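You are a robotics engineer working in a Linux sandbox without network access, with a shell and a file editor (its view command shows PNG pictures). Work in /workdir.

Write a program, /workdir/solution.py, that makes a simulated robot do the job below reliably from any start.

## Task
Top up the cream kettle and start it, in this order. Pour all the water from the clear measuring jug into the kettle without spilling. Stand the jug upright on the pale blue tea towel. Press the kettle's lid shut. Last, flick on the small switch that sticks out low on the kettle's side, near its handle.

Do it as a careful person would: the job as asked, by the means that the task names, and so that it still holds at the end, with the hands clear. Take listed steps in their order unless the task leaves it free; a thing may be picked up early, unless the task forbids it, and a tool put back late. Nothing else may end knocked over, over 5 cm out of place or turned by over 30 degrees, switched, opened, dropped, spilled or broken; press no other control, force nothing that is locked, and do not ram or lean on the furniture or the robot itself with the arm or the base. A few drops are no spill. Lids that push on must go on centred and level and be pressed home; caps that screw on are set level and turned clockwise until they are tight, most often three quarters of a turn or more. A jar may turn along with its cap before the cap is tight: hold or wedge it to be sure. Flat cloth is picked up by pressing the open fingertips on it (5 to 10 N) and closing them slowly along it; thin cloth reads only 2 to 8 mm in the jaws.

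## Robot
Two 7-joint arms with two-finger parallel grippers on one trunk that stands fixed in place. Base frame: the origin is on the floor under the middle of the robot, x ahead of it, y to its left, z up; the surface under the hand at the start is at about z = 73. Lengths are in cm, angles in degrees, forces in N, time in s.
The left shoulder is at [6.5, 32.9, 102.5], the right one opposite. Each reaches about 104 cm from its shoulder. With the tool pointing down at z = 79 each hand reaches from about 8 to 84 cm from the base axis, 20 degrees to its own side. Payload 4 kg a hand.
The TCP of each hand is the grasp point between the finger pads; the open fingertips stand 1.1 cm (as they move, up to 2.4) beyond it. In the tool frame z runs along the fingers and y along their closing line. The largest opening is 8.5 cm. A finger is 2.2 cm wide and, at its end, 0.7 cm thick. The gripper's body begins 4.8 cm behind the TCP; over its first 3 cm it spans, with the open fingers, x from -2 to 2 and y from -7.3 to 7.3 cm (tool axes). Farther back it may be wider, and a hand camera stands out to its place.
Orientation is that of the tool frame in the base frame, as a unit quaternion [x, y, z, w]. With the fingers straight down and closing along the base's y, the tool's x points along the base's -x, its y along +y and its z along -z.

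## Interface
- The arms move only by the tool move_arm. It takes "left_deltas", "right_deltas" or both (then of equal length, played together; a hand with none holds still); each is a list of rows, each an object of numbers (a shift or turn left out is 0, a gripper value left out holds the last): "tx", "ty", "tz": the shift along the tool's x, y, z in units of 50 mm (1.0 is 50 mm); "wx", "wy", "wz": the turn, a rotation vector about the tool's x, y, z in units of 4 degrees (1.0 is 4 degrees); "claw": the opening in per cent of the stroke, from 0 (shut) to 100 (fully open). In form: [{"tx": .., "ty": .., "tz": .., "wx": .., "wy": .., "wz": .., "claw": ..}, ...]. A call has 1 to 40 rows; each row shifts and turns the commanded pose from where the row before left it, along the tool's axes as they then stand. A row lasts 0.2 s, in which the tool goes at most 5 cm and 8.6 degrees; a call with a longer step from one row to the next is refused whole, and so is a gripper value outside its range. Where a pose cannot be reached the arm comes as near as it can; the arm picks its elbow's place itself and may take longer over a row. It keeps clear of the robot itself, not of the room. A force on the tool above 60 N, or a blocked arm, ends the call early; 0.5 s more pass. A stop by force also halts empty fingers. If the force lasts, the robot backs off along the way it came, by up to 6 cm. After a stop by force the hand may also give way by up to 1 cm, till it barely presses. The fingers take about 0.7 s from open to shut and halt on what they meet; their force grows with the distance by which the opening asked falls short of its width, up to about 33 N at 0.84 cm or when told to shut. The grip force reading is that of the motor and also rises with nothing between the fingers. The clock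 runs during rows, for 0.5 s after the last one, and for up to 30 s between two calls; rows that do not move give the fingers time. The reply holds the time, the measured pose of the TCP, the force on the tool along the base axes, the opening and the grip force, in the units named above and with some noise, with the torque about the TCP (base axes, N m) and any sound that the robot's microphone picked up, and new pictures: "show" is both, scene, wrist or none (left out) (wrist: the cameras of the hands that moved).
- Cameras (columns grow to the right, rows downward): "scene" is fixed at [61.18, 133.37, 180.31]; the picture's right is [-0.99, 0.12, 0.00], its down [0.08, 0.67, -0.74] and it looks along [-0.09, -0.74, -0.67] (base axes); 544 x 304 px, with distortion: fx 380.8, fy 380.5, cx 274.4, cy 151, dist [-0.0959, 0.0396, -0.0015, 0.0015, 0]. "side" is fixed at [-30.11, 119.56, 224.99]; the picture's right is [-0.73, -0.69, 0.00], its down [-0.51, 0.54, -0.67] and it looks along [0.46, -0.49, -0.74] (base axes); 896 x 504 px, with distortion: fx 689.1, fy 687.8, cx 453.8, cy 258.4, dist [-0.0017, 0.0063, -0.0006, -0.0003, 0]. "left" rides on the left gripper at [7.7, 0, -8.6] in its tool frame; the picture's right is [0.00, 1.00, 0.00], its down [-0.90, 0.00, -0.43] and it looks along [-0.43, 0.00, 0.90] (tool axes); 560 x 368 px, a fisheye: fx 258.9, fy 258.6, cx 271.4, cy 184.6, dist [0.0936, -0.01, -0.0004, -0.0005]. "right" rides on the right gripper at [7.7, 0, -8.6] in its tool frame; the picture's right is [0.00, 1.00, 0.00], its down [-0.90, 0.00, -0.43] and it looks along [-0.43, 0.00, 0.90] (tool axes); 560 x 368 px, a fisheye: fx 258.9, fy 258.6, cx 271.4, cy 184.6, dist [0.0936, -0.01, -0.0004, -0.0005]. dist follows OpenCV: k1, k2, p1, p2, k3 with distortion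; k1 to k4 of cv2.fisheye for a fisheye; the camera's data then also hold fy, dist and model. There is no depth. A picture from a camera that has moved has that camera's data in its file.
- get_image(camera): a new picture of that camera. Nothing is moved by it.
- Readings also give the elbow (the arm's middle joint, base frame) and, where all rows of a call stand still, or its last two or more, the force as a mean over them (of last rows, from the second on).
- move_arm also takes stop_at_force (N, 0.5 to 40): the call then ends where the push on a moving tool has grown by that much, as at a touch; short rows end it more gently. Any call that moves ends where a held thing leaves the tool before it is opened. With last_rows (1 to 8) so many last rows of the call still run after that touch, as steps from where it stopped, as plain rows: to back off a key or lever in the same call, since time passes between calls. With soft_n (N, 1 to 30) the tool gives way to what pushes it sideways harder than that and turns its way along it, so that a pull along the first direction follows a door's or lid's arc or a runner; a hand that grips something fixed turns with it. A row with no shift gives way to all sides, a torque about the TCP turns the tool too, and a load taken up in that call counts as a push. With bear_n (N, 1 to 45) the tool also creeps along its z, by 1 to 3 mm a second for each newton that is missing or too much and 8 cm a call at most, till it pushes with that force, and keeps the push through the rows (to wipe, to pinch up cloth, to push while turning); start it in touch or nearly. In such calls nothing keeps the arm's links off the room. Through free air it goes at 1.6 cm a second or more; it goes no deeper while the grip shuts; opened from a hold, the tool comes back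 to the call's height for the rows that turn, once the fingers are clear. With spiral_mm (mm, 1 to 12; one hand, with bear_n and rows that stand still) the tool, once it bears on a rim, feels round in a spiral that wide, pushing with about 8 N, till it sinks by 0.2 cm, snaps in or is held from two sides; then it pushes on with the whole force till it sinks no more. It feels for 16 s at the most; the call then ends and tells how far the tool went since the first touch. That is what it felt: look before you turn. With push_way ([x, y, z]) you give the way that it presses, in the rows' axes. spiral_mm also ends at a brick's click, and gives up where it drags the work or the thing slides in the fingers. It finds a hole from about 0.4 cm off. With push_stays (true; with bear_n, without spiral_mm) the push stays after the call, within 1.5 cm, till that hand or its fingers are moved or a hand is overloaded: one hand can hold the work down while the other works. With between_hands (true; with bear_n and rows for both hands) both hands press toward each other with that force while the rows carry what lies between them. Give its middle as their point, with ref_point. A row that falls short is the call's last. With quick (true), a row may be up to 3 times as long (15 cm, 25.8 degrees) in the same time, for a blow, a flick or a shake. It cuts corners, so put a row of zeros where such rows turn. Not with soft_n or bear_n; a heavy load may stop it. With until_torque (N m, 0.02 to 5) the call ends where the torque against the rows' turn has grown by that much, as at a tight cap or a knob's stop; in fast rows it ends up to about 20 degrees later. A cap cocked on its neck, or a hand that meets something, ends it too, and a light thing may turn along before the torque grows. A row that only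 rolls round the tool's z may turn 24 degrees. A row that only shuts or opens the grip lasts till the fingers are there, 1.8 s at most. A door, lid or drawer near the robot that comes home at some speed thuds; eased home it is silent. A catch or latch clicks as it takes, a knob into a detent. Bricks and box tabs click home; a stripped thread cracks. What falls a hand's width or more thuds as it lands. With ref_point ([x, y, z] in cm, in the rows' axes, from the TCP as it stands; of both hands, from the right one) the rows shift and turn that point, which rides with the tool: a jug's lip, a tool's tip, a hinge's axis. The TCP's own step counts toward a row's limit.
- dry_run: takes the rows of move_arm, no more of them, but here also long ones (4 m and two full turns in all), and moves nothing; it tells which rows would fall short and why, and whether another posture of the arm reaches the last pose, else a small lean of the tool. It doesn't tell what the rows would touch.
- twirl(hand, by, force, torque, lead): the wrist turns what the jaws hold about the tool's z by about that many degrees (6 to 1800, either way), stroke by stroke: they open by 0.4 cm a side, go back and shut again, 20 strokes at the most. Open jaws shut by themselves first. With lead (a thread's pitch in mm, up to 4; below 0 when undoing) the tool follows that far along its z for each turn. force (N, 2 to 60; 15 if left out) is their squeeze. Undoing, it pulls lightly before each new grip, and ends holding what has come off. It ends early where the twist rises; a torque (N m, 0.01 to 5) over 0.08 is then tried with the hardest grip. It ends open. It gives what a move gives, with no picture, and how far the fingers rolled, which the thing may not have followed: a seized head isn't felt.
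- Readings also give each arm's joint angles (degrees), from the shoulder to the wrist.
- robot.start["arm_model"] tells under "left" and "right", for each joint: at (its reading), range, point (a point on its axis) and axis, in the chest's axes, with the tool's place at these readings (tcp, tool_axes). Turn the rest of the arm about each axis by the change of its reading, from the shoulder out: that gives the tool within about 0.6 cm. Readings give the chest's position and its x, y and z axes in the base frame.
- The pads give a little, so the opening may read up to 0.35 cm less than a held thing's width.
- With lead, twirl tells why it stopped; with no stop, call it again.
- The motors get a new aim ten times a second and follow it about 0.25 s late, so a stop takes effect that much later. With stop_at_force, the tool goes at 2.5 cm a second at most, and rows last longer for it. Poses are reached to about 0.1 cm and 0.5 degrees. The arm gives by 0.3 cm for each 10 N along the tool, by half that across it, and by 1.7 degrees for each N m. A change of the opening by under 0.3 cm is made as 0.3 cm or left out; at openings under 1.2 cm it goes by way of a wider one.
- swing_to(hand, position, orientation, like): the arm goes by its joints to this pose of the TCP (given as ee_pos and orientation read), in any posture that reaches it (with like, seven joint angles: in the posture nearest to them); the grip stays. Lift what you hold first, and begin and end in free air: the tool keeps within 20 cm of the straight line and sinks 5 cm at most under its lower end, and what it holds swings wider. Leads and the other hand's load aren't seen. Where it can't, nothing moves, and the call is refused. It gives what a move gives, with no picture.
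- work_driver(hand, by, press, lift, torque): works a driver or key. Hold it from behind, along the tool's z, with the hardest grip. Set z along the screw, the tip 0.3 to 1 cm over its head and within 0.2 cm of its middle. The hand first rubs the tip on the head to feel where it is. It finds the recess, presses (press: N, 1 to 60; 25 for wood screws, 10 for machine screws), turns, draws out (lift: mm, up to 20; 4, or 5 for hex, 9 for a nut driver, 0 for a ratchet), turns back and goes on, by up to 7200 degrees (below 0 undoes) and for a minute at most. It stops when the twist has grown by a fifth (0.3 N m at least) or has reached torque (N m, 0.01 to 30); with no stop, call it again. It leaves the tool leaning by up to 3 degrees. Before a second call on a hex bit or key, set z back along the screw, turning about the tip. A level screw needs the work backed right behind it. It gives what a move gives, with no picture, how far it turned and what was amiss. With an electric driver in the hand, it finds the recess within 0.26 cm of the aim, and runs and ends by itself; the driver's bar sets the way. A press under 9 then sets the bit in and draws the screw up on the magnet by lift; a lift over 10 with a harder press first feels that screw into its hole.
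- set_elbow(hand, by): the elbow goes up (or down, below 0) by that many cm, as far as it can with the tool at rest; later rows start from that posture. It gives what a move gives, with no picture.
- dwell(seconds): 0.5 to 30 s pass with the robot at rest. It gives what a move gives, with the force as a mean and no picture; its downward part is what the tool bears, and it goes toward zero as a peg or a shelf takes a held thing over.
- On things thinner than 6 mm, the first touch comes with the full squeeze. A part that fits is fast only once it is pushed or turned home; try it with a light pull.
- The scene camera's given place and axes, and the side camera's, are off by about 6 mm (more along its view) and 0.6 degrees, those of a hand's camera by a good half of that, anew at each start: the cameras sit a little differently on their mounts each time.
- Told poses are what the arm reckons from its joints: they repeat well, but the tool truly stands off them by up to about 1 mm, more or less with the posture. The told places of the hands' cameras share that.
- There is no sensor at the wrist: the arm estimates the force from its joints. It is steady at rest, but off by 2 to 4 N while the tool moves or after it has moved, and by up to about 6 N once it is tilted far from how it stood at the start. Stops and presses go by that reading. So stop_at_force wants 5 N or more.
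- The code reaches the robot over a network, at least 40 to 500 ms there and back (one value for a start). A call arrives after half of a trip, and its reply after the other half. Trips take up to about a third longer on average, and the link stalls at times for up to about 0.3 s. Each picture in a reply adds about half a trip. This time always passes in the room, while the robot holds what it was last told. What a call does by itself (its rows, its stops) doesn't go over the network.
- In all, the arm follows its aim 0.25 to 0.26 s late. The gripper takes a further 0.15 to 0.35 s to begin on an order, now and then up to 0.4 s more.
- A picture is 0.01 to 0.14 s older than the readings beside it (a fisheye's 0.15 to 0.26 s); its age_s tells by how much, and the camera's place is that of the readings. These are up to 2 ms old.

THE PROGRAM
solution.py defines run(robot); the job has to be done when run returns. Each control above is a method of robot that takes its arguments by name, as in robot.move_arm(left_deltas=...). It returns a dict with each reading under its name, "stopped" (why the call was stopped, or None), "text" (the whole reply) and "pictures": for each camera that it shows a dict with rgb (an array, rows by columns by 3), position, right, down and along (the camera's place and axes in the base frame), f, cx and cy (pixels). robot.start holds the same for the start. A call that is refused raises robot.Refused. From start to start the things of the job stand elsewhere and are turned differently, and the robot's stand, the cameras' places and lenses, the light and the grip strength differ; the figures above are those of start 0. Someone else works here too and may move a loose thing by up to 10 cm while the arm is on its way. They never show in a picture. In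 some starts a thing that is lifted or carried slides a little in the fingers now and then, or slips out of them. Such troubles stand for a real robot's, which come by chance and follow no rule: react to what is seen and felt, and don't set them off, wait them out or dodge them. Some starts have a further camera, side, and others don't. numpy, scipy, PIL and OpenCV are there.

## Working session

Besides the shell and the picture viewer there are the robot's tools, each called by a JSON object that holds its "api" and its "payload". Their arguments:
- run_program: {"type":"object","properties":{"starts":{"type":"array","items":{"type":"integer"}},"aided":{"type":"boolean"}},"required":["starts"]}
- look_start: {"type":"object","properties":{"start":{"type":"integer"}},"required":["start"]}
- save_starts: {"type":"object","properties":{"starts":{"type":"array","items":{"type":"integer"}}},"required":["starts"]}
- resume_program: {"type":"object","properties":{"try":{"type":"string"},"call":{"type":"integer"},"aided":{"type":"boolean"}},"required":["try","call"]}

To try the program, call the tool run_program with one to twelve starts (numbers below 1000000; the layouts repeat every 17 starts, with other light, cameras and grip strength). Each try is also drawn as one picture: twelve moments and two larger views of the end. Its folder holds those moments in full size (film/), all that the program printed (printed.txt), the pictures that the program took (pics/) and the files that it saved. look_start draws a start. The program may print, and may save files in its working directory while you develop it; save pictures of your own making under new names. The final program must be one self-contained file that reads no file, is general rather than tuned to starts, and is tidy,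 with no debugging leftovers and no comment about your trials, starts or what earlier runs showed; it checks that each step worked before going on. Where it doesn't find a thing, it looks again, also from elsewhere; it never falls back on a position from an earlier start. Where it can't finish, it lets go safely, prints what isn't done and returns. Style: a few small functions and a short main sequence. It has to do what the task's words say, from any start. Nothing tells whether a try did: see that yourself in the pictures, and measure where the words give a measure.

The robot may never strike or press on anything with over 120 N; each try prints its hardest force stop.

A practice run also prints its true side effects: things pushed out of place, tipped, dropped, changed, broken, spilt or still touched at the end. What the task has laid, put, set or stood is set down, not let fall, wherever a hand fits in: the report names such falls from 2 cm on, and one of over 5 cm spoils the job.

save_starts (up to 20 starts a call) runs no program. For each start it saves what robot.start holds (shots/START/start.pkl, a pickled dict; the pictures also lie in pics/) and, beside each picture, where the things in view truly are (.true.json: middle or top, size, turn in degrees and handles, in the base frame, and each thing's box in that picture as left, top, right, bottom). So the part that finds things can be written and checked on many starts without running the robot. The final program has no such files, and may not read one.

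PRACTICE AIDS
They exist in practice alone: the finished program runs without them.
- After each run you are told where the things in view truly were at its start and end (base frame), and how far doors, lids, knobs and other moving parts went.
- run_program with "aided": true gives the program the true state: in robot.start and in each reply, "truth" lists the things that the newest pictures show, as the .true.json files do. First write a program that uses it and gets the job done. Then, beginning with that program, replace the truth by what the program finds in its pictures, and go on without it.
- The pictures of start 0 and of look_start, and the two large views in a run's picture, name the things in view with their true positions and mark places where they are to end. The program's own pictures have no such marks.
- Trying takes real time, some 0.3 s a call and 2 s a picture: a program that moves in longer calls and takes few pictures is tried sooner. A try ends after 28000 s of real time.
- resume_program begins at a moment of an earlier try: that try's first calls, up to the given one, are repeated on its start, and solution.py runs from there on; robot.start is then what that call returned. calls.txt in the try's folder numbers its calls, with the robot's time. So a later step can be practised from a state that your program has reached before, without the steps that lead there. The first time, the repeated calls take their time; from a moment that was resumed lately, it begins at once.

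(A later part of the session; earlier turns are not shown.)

{"api": "run_program", "payload": {"starts": [1743,1744,1745,1746,1747,1748,1749,1750,1751,1752,1753,1754]}}

```text
start 1743: the program ran to its end; ended at 274 s after 88 calls; force stops 0; side effects: none; picture: runs/015_start1743/film.png
truly, at the start (base frame, cm): measuring jug middle [33.7, 56.4, 80.2], turned -163.0 degrees; kettle middle [72.0, 50.6, 84.4], turned -90.0 degrees; tea towel middle [49.9, -25.1, 73.1], its own corners [[62.8, -7.1, 73.1], [33.0, -12.1, 73.1], [37.5, -42.2, 73.1], [67.3, -37.1, 73.1]], 100% lying open; kettle lid middle [72.1, 48.4, 100.2], turned to 82.0 degrees (shut 0.0, open 82.0); kettle switch middle [62.4, 48.2, 76.8], turned to 0.0 degrees (shut 0.0, open 14.0); flask cup middle [80.0, 20.0, 96.2], turned -90.0 degrees; mug middle [45.0, 36.3, 77.7], turned 180.0 degrees
truly, at the end (base frame, cm): measuring jug middle [50.6, -24.4, 80.3], turned 17.0 degrees; kettle middle [72.0, 50.6, 84.4], turned -90.0 degrees; tea towel middle [49.9, -25.1, 73.1], its own corners [[62.8, -7.1, 73.1], [33.0, -12.1, 73.1], [37.5, -42.2, 73.1], [67.3, -37.1, 73.1]], 100% lying open; kettle lid middle [72.1, 53.4, 94.5], turned to -0.0 degrees (shut 0.0, open 82.0); kettle switch middle [62.5, 48.3, 75.8], turned to 14.0 degrees (shut 0.0, open 14.0); mug middle [45.0, 36.3, 77.7], turned 180.0 degrees; mug middle [60.0, 26.3, 77.7], turned -100.0 degrees; flask cup middle [80.0, 20.0, 96.2], turned -90.0 degrees; kettle base middle [72.0, 53.8, 74.1], turned -90.0 degrees; mug middle [42.0, 19.3, 77.7], turned -140.0 degrees; vacuum flask middle [80.0, 20.0, 85.6], turned -90.0 degrees
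truly, parts that move: kettle lid turns from 0 (shut) to 82 (open) degrees: 82 at the start, -0 to 82 on the way, -0 at the end; kettle switch turns from 0 (shut) to 14 (open) degrees: 0 at the start, 0 to 14 on the way, 14 at the end; floor fan vanes turns from 0 (shut) to 180 (open) degrees: 0 at the start, 0 to 0 on the way, 0 at the end
Done: the kettle is topped up, shut and switched on, and the jug stands on the towel.

start 1744: the program ran to its end; ended at 252 s after 89 calls; force stops 0; side effects: none; picture: runs/015_start1744/film.png
truly, at the start (base frame, cm): measuring jug middle [45.3, 59.4, 80.2], turned 109.0 degrees; kettle middle [67.0, 55.6, 84.4], turned -90.0 degrees; tea towel middle [44.9, -20.1, 73.1], its own corners [[57.8, -2.1, 73.1], [28.0, -7.1, 73.1], [32.5, -37.1, 73.1], [62.3, -32.1, 73.1]], 100% lying open; kettle lid middle [67.1, 53.4, 100.2], turned to 82.0 degrees (shut 0.0, open 82.0); kettle switch middle [57.4, 53.2, 76.8], turned to 0.0 degrees (shut 0.0, open 14.0); mug middle [40.0, 43.4, 77.7], turned 180.0 degrees; flask cup middle [75.0, 25.0, 96.2], turned -90.0 degrees; mug middle [37.0, 26.4, 77.7], turned -140.0 degrees
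truly, at the end (base frame, cm): measuring jug middle [45.3, -20.0, 80.3], turned 16.0 degrees; kettle middle [67.0, 55.6, 84.4], turned -90.0 degrees; tea towel middle [44.9, -20.1, 73.1], its own corners [[57.8, -2.1, 73.1], [28.0, -7.1, 73.1], [32.5, -37.1, 73.1], [62.3, -32.1, 73.1]], 100% lying open; kettle lid middle [67.1, 58.4, 94.5], turned to -0.0 degrees (shut 0.0, open 82.0); kettle switch middle [57.5, 53.3, 75.8], turned to 14.0 degrees (shut 0.0, open 14.0); mug middle [40.0, 43.4, 77.7], turned 180.0 degrees; mug middle [55.0, 33.4, 77.7], turned -100.0 degrees; flask cup middle [75.0, 25.0, 96.2], turned -90.0 degrees; mug middle [37.0, 26.4, 77.7], turned -140.0 degrees; kettle base middle [67.0, 58.8, 74.1], turned -90.0 degrees; vacuum flask middle [75.0, 25.0, 85.6], turned -90.0 degrees
truly, parts that move: kettle lid turns from 0 (shut) to 82 (open) degrees: 82 at the start, -0 to 82 on the way, -0 at the end; kettle switch turns from 0 (shut) to 14 (open) degrees: 0 at the start, 0 to 14 on the way, 14 at the end
Done: the kettle is topped up, shut and switched on, and the jug stands on the towel.

start 1745: the program ran to its end; ended at 235 s after 88 calls; force stops 0; side effects: none; picture: runs/015_start1745/film.png
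truly, at the start (base frame, cm): measuring jug middle [46.0, 54.3, 80.2], turned 109.0 degrees; kettle middle [72.0, 50.6, 84.4], turned -90.0 degrees; tea towel middle [49.9, -25.1, 73.1], its own corners [[62.8, -7.1, 73.1], [33.0, -12.1, 73.1], [37.5, -42.2, 73.1], [67.3, -37.1, 73.1]], 100% lying open; kettle lid middle [72.1, 48.4, 100.2], turned to 82.0 degrees (shut 0.0, open 82.0); kettle switch middle [62.4, 48.2, 76.8], turned to 0.0 degrees (shut 0.0, open 14.0); mug middle [42.0, 16.5, 77.7], turned -140.0 degrees; mug middle [45.0, 33.5, 77.7], turned 180.0 degrees
truly, at the end (base frame, cm): measuring jug middle [50.8, -24.8, 80.3], turned 20.0 degrees; kettle middle [72.0, 50.6, 84.4], turned -90.0 degrees; tea towel middle [49.9, -25.1, 73.1], its own corners [[62.8, -7.1, 73.1], [33.0, -12.1, 73.1], [37.5, -42.2, 73.1], [67.3, -37.1, 73.1]], 100% lying open; kettle lid middle [72.1, 53.4, 94.5], turned to -0.0 degrees (shut 0.0, open 82.0); kettle switch middle [62.5, 48.3, 75.8], turned to 14.0 degrees (shut 0.0, open 14.0); mug middle [45.0, 33.5, 77.7], turned 180.0 degrees; mug middle [60.0, 23.5, 77.7], turned -100.0 degrees; flask cup middle [80.0, 20.0, 96.2], turned -90.0 degrees; kettle base middle [72.0, 53.8, 74.1], turned -90.0 degrees; mug middle [42.0, 16.5, 77.7], turned -140.0 degrees; vacuum flask middle [80.0, 20.0, 85.6], turned -90.0 degrees
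truly, parts that move: kettle lid turns from 0 (shut) to 82 (open) degrees: 82 at the start, -0 to 82 on the way, -0 at the end; kettle switch turns from 0 (shut) to 14 (open) degrees: 0 at the start, 0 to 14 on the way, 14 at the end; floor fan vanes turns from 0 (shut) to 180 (open) degrees: 0 at the start, 0 to 0 on the way, 0 at the end
Done: the kettle is topped up, shut and switched on, and the jug stands on the towel.

start 1746: the program ran to its end; ended at 252 s after 88 calls; force stops 0; side effects: none; picture: runs/015_start1746/film.png
truly, at the start (base frame, cm): measuring jug middle [41.1, 49.0, 80.2], turned -174.0 degrees; kettle middle [72.0, 50.6, 84.4], turned -90.0 degrees; tea towel middle [49.9, -25.1, 73.1], its own corners [[62.8, -7.1, 73.1], [33.0, -12.1, 73.1], [37.5, -42.2, 73.1], [67.3, -37.1, 73.1]], 100% lying open; kettle lid middle [72.1, 48.4, 100.2], turned to 82.0 degrees (shut 0.0, open 82.0); kettle switch middle [62.4, 48.2, 76.8], turned to 0.0 degrees (shut 0.0, open 14.0); mug middle [34.1, 13.0, 77.7], turned -140.0 degrees
truly, at the end (base frame, cm): measuring jug middle [51.4, -23.8, 80.3], turned 20.0 degrees; kettle middle [72.0, 50.6, 84.4], turned -90.0 degrees; tea towel middle [49.9, -25.1, 73.1], its own corners [[62.8, -7.1, 73.1], [33.0, -12.1, 73.1], [37.5, -42.2, 73.1], [67.3, -37.1, 73.1]], 100% lying open; kettle lid middle [72.1, 53.4, 94.5], turned to -0.0 degrees (shut 0.0, open 82.0); kettle switch middle [62.5, 48.3, 75.8], turned to 14.0 degrees (shut 0.0, open 14.0); flask cup middle [80.0, 20.0, 96.2], turned -90.0 degrees; mug middle [37.1, 30.0, 77.7], turned 180.0 degrees; mug middle [52.1, 20.0, 77.7], turned -100.0 degrees; kettle base middle [72.0, 53.8, 74.1], turned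 -90.0 degrees; vacuum flask middle [80.0, 20.0, 85.6], turned -90.0 degrees
truly, parts that move: kettle lid turns from 0 (shut) to 82 (open) degrees: 82 at the start, -0 to 82 on the way, -0 at the end; kettle switch turns from 0 (shut) to 14 (open) degrees: 0 at the start, 0 to 14 on the way, 14 at the end; floor fan vanes turns from 0 (shut) to 180 (open) degrees: 0 at the start, 0 to 0 on the way, 0 at the end
Done: the kettle is topped up, shut and switched on, and the jug stands on the towel.

start 1747: the program ran to its end; ended at 245 s after 89 calls; force stops 0; side effects: none; picture: runs/015_start1747/film.png
truly, at the start (base frame, cm): measuring jug middle [30.4, 40.7, 80.2], turned 111.0 degrees; kettle middle [67.0, 50.6, 84.4], turned -90.0 degrees; tea towel middle [44.9, -25.1, 73.1], its own corners [[57.8, -7.1, 73.1], [28.0, -12.1, 73.1], [32.5, -42.1, 73.1], [62.3, -37.1, 73.1]], 100% lying open; kettle lid middle [67.1, 48.4, 100.2], turned to 82.0 degrees (shut 0.0, open 82.0); kettle switch middle [57.4, 48.2, 76.8], turned to 0.0 degrees (shut 0.0, open 14.0); mug middle [37.0, 4.1, 77.7], turned -140.0 degrees; mug middle [40.0, 21.2, 77.7], turned 180.0 degrees
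truly, at the end (base frame, cm): measuring jug middle [45.8, -25.5, 80.3], turned 13.0 degrees; kettle middle [67.0, 50.6, 84.4], turned -90.0 degrees; tea towel middle [44.9, -25.1, 73.1], its own corners [[57.8, -7.1, 73.1], [28.0, -12.1, 73.1], [32.5, -42.2, 73.1], [62.3, -37.1, 73.1]], 100% lying open; kettle lid middle [67.1, 53.4, 94.5], turned to -0.0 degrees (shut 0.0, open 82.0); kettle switch middle [57.5, 48.3, 75.8], turned to 14.0 degrees (shut 0.0, open 14.0); flask cup middle [75.0, 20.0, 96.2], turned -90.0 degrees; mug middle [40.0, 21.2, 77.7], turned 180.0 degrees; kettle base middle [67.0, 53.8, 74.1], turned -90.0 degrees; vacuum flask middle [75.0, 20.0, 85.6], turned -90.0 degrees; mug middle [55.0, 11.1, 77.7], turned -100.0 degrees
truly, parts that move: kettle lid turns from 0 (shut) to 82 (open) degrees: 82 at the start, -0 to 82 on the way, -0 at the end; kettle switch turns from 0 (shut) to 14 (open) degrees: 0 at the start, 0 to 14 on the way, 14 at the end
Done: the kettle is topped up, shut and switched on, and the jug stands on the towel.

start 1748: the program ran to its end; ended at 251 s after 86 calls; force stops 0; side effects: none; picture: runs/015_start1748/film.png
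truly, at the start (base frame, cm): measuring jug middle [45.5, 50.8, 80.2], turned -133.0 degrees; kettle middle [67.0, 50.6, 84.4], turned -90.0 degrees; tea towel middle [44.9, -25.1, 73.1], its own corners [[57.8, -7.1, 73.1], [28.0, -12.1, 73.1], [32.5, -42.1, 73.1], [62.3, -37.1, 73.1]], 100% lying open; kettle lid middle [67.1, 48.4, 100.2], turned to 82.0 degrees (shut 0.0, open 82.0); kettle switch middle [57.4, 48.2, 76.8], turned to 0.0 degrees (shut 0.0, open 14.0); mug middle [37.0, 9.8, 77.7], turned -140.0 degrees; mug middle [40.0, 26.8, 77.7], turned 180.0 degrees
truly, at the end (base frame, cm): measuring jug middle [45.1, -25.6, 80.3], turned 14.0 degrees; kettle middle [67.0, 50.6, 84.4], turned -90.0 degrees; tea towel middle [44.9, -25.1, 73.1], its own corners [[57.8, -7.1, 73.1], [28.0, -12.1, 73.1], [32.5, -42.1, 73.1], [62.3, -37.1, 73.1]], 100% lying open; kettle lid middle [67.1, 53.4, 94.5], turned to -0.0 degrees (shut 0.0, open 82.0); kettle switch middle [57.5, 48.3, 75.8], turned to 14.0 degrees (shut 0.0, open 14.0); mug middle [40.0, 26.8, 77.7], turned 180.0 degrees; flask cup middle [75.0, 20.0, 96.2], turned -90.0 degrees; kettle base middle [67.0, 53.8, 74.1], turned -90.0 degrees; mug middle [55.0, 16.8, 77.7], turned -100.0 degrees; vacuum flask middle [75.0, 20.0, 85.6], turned -90.0 degrees
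truly, parts that move: kettle lid turns from 0 (shut) to 82 (open) degrees: 82 at the start, -0 to 82 on the way, -0 at the end; kettle switch turns from 0 (shut) to 14 (open) degrees: 0 at the start, 0 to 14 on the way, 14 at the end; floor fan vanes turns from 0 (shut) to 180 (open) degrees: 0 at the start, 0 to 0 on the way, 0 at the end
Done: the kettle is topped up, shut and switched on, and the jug stands on the towel.

start 1749: the program ran to its end; ended at 250 s after 89 calls; force stops 0; side effects: none; picture: runs/015_start1749/film.png
truly, at the start (base frame, cm): measuring jug middle [51.7, 51.3, 80.2], turned 98.0 degrees; kettle middle [72.0, 55.6, 84.4], turned -90.0 degrees; tea towel middle [49.9, -20.1, 73.1], its own corners [[62.8, -2.1, 73.1], [33.0, -7.1, 73.1], [37.5, -37.2, 73.1], [67.3, -32.1, 73.1]], 100% lying open; kettle lid middle [72.1, 53.4, 100.2], turned to 82.0 degrees (shut 0.0, open 82.0); kettle switch middle [62.4, 53.2, 76.8], turned to 0.0 degrees (shut 0.0, open 14.0)
truly, at the end (base frame, cm): measuring jug middle [50.4, -18.9, 80.3], turned 21.0 degrees; kettle middle [72.0, 55.6, 84.4], turned -90.0 degrees; tea towel middle [49.9, -20.1, 73.1], its own corners [[62.8, -2.1, 73.1], [33.0, -7.1, 73.1], [37.5, -37.2, 73.1], [67.3, -32.1, 73.1]], 100% lying open; kettle lid middle [72.1, 58.4, 94.5], turned to -0.0 degrees (shut 0.0, open 82.0); kettle switch middle [62.5, 53.3, 75.9], turned to 14.0 degrees (shut 0.0, open 14.0); mug middle [48.1, 35.0, 77.7], turned 180.0 degrees; flask cup middle [80.0, 25.0, 96.2], turned -90.0 degrees; mug middle [63.1, 25.0, 77.7], turned -100.0 degrees; kettle base middle [72.0, 58.8, 74.1], turned -90.0 degrees; vacuum flask middle [80.0, 25.0, 85.6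], turned -90.0 degrees; mug middle [45.1, 18.0, 77.7], turned -140.0 degrees
truly, parts that move: kettle lid turns from 0 (shut) to 82 (open) degrees: 82 at the start, -0 to 82 on the way, -0 at the end; kettle switch turns from 0 (shut) to 14 (open) degrees: 0 at the start, 0 to 14 on the way, 14 at the end
Done: the kettle is topped up, shut and switched on, and the jug stands on the towel.

start 1750: the program ran to its end; ended at 213 s after 77 calls; force stops 0; side effects: none; picture: runs/015_start1750/film.png
truly, at the start (base frame, cm): measuring jug middle [30.0, 58.7, 80.2], turned 96.0 degrees; kettle middle [67.0, 50.6, 84.4], turned -90.0 degrees; tea towel middle [44.9, -25.1, 73.1], its own corners [[57.8, -7.1, 73.1], [28.0, -12.1, 73.1], [32.5, -42.1, 73.1], [62.3, -37.1, 73.1]], 100% lying open; kettle lid middle [67.1, 48.4, 100.2], turned to 82.0 degrees (shut 0.0, open 82.0); kettle switch middle [57.4, 48.2, 76.8], turned to 0.0 degrees (shut 0.0, open 14.0); flask cup middle [75.0, 20.0, 96.2], turned -90.0 degrees; mug middle [37.0, 5.2, 77.7], turned -140.0 degrees; mug middle [55.0, 12.2, 77.7], turned -100.0 degrees
truly, at the end (base frame, cm): measuring jug middle [45.0, -24.9, 80.3], turned 15.0 degrees; kettle middle [67.0, 50.6, 84.4], turned -90.0 degrees; tea towel middle [44.9, -25.1, 73.1], its own corners [[57.8, -7.1, 73.1], [28.0, -12.1, 73.1], [32.5, -42.1, 73.1], [62.3, -37.1, 73.1]], 100% lying open; kettle lid middle [67.1, 53.4, 94.5], turned to -0.0 degrees (shut 0.0, open 82.0); kettle switch middle [57.5, 48.3, 75.8], turned to 14.0 degrees (shut 0.0, open 14.0); flask cup middle [75.0, 20.0, 96.2], turned -90.0 degrees; mug middle [40.0, 22.2, 77.7], turned 180.0 degrees; kettle base middle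 [67.0, 53.8, 74.1], turned -90.0 degrees; vacuum flask middle [75.0, 20.0, 85.6], turned -90.0 degrees; mug middle [55.0, 12.2, 77.7], turned -100.0 degrees
truly, parts that move: kettle lid turns from 0 (shut) to 82 (open) degrees: 82 at the start, -0 to 82 on the way, -0 at the end; kettle switch turns from 0 (shut) to 14 (open) degrees: 0 at the start, 0 to 14 on the way, 14 at the end; floor fan vanes turns from 0 (shut) to 180 (open) degrees: 0 at the start, 0 to 0 on the way, 0 at the end
Done: the kettle is topped up, shut and switched on, and the jug stands on the towel.

start 1751: the program ran to its end; ended at 258 s after 89 calls; force stops 0; side effects: none; picture: runs/015_start1751/film.png
truly, at the start (base frame, cm): measuring jug middle [46.5, 61.5, 80.2], turned -166.0 degrees; kettle middle [67.0, 50.6, 84.4], turned -90.0 degrees; tea towel middle [44.9, -25.1, 73.1], its own corners [[57.8, -7.1, 73.1], [28.0, -12.1, 73.1], [32.5, -42.1, 73.1], [62.3, -37.1, 73.1]], 100% lying open; kettle lid middle [67.1, 48.4, 100.2], turned to 82.0 degrees (shut 0.0, open 82.0); kettle switch middle [57.4, 48.2, 76.8], turned to 0.0 degrees (shut 0.0, open 14.0); mug middle [40.0, 41.8, 77.7], turned 180.0 degrees
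truly, at the end (base frame, cm): measuring jug middle [45.8, -24.5, 80.3], turned 14.0 degrees; kettle middle [67.0, 50.6, 84.4], turned -90.0 degrees; tea towel middle [44.9, -25.1, 73.1], its own corners [[57.8, -7.1, 73.1], [28.0, -12.1, 73.1], [32.5, -42.1, 73.1], [62.3, -37.1, 73.1]], 100% lying open; kettle lid middle [67.1, 53.4, 94.5], turned to -0.0 degrees (shut 0.0, open 82.0); kettle switch middle [57.5, 48.3, 75.8], turned to 14.0 degrees (shut 0.0, open 14.0); mug middle [40.0, 41.8, 77.7], turned 180.0 degrees; mug middle [55.0, 31.7, 77.7], turned -100.0 degrees; flask cup middle [75.0, 20.0, 96.2], turned -90.0 degrees; mug middle [37.0, 24.7, 77.7], turned -140.0 degrees; kettle base middle [67.0, 53.8, 74.1], turned -90.0 degrees; vacuum flask middle [75.0, 20.0, 85.6], turned -90.0 degrees
truly, parts that move: kettle lid turns from 0 (shut) to 82 (open) degrees: 82 at the start, -0 to 82 on the way, -0 at the end; kettle switch turns from 0 (shut) to 14 (open) degrees: 0 at the start, 0 to 14 on the way, 14 at the end; floor fan vanes turns from 0 (shut) to 180 (open) degrees: 0 at the start, 0 to 0 on the way, 0 at the end
Done: the kettle is topped up, shut and switched on, and the jug stands on the towel.

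start 1752: the program ran to its end; ended at 249 s after 89 calls; force stops 0; side effects: none; picture: runs/015_start1752/film.png
truly, at the start (base frame, cm): measuring jug middle [46.8, 54.9, 80.2], turned -171.0 degrees; kettle middle [72.0, 50.6, 84.4], turned -90.0 degrees; tea towel middle [49.9, -25.1, 73.1], its own corners [[62.8, -7.1, 73.1], [33.0, -12.1, 73.1], [37.5, -42.2, 73.1], [67.3, -37.1, 73.1]], 100% lying open; kettle lid middle [72.1, 48.4, 100.2], turned to 82.0 degrees (shut 0.0, open 82.0); kettle switch middle [62.4, 48.2, 76.8], turned to 0.0 degrees (shut 0.0, open 14.0); mug middle [37.0, 30.0, 77.7], turned 180.0 degrees
truly, at the end (base frame, cm): measuring jug middle [50.6, -24.9, 80.3], turned 17.0 degrees; kettle middle [72.0, 50.6, 84.4], turned -90.0 degrees; tea towel middle [49.9, -25.1, 73.1], its own corners [[62.8, -7.1, 73.1], [33.0, -12.1, 73.1], [37.5, -42.2, 73.1], [67.3, -37.1, 73.1]], 100% lying open; kettle lid middle [72.1, 53.4, 94.5], turned to -0.0 degrees (shut 0.0, open 82.0); kettle switch middle [62.5, 48.3, 75.8], turned to 14.0 degrees (shut 0.0, open 14.0); flask cup middle [80.0, 20.0, 96.2], turned -90.0 degrees; mug middle [37.0, 30.0, 77.7], turned 180.0 degrees; mug middle [52.1, 20.0, 77.7], turned -100.0 degrees; kettle base middle [72.0, 53.8, 74.1], turned -90.0 degrees; vacuum flask middle [80.0, 20.0, 85.6], turned -90.0 degrees
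truly, parts that move: kettle lid turns from 0 (shut) to 82 (open) degrees: 82 at the start, -0 to 82 on the way, -0 at the end; kettle switch turns from 0 (shut) to 14 (open) degrees: 0 at the start, 0 to 14 on the way, 14 at the end; floor fan vanes turns from 0 (shut) to 180 (open) degrees: 0 at the start, 0 to 0 on the way, 0 at the end
Done: the kettle is topped up, shut and switched on, and the jug stands on the towel.

start 1753: the program ran to its end; ended at 241 s after 88 calls; force stops 0; side effects: none; picture: runs/015_start1753/film.png
truly, at the start (base frame, cm): measuring jug middle [54.4, 61.9, 80.2], turned 33.0 degrees; kettle middle [77.0, 50.6, 84.4], turned -90.0 degrees; tea towel middle [54.9, -25.1, 73.1], its own corners [[67.8, -7.1, 73.1], [38.0, -12.1, 73.1], [42.5, -42.2, 73.1], [72.3, -37.1, 73.1]], 100% lying open; kettle lid middle [77.1, 48.4, 100.2], turned to 82.0 degrees (shut 0.0, open 82.0); kettle switch middle [67.4, 48.2, 76.8], turned to 0.0 degrees (shut 0.0, open 14.0)
truly, at the end (base frame, cm): measuring jug middle [56.5, -24.5, 80.3], turned 23.0 degrees; kettle middle [77.0, 50.6, 84.4], turned -90.0 degrees; tea towel middle [54.9, -25.1, 73.1], its own corners [[67.8, -7.1, 73.1], [38.0, -12.1, 73.1], [42.5, -42.2, 73.1], [72.3, -37.1, 73.1]], 100% lying open; kettle lid middle [77.1, 53.4, 94.5], turned to -0.0 degrees (shut 0.0, open 82.0); kettle switch middle [67.5, 48.3, 75.8], turned to 14.0 degrees (shut 0.0, open 14.0); mug middle [50.0, 33.5, 77.7], turned 180.0 degrees; mug middle [65.0, 23.4, 77.7], turned -100.0 degrees; flask cup middle [85.0, 20.0, 96.2], turned -90.0 degrees; kettle base middle [77.0, 53.8, 74.1], turned -90.0 degrees; mug middle [47.0, 16.4, 77.7], turned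 -140.0 degrees; vacuum flask middle [85.0, 20.0, 85.6], turned -90.0 degrees
truly, parts that move: kettle lid turns from 0 (shut) to 82 (open) degrees: 82 at the start, -0 to 82 on the way, -0 at the end; kettle switch turns from 0 (shut) to 14 (open) degrees: 0 at the start, 0 to 14 on the way, 14 at the end; floor fan vanes turns from 0 (shut) to 180 (open) degrees: 0 at the start, 0 to 0 on the way, 0 at the end
Done: the kettle is topped up, shut and switched on, and the jug stands on the towel.

start 1754: the program ran to its end; ended at 255 s after 89 calls; force stops 0; side effects: none; picture: runs/015_start1754/film.png
truly, at the start (base frame, cm): measuring jug middle [43.9, 66.7, 80.2], turned -167.0 degrees; kettle middle [72.0, 55.6, 84.4], turned -90.0 degrees; tea towel middle [49.9, -20.1, 73.1], its own corners [[62.8, -2.1, 73.1], [33.0, -7.1, 73.1], [37.5, -37.2, 73.1], [67.3, -32.1, 73.1]], 100% lying open; kettle lid middle [72.1, 53.4, 100.2], turned to 82.0 degrees (shut 0.0, open 82.0); kettle switch middle [62.4, 53.2, 76.8], turned to 0.0 degrees (shut 0.0, open 14.0)
truly, at the end (base frame, cm): measuring jug middle [50.4, -19.2, 80.3], turned 21.0 degrees; kettle middle [72.0, 55.6, 84.4], turned -90.0 degrees; tea towel middle [49.9, -20.1, 73.1], its own corners [[62.8, -2.1, 73.1], [33.0, -7.1, 73.1], [37.5, -37.2, 73.1], [67.3, -32.1, 73.1]], 100% lying open; kettle lid middle [72.1, 58.4, 94.5], turned to -0.0 degrees (shut 0.0, open 82.0); kettle switch middle [62.5, 53.3, 75.8], turned to 14.0 degrees (shut 0.0, open 14.0); mug middle [40.6, 35.0, 77.7], turned 180.0 degrees; flask cup middle [80.0, 25.0, 96.2], turned -90.0 degrees; mug middle [55.6, 25.0, 77.7], turned -100.0 degrees; kettle base middle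 [72.0, 58.8, 74.1], turned -90.0 degrees; vacuum flask middle [80.0, 25.0, 85.6], turned -90.0 degrees
truly, parts that move: kettle lid turns from 0 (shut) to 82 (open) degrees: 82 at the start, -0 to 82 on the way, -0 at the end; kettle switch turns from 0 (shut) to 14 (open) degrees: 0 at the start, 0 to 14 on the way, 14 at the end; floor fan vanes turns from 0 (shut) to 180 (open) degrees: 0 at the start, 0 to 0 on the way, 0 at the end
Done: the kettle is topped up, shut and switched on, and the jug stands on the towel.
```

```bash
cd /workdir; cat runs/015_*/printed.txt | sort | uniq -c; md5sum solution.py runs/015_start1743/solution.py
```

```text
     12 Done: the kettle is topped up, shut and switched on, and the jug stands on the towel.
aaec1fcc1e9a890668609b708f736ea4  solution.py
aaec1fcc1e9a890668609b708f736ea4  runs/015_start1743/solution.py
```

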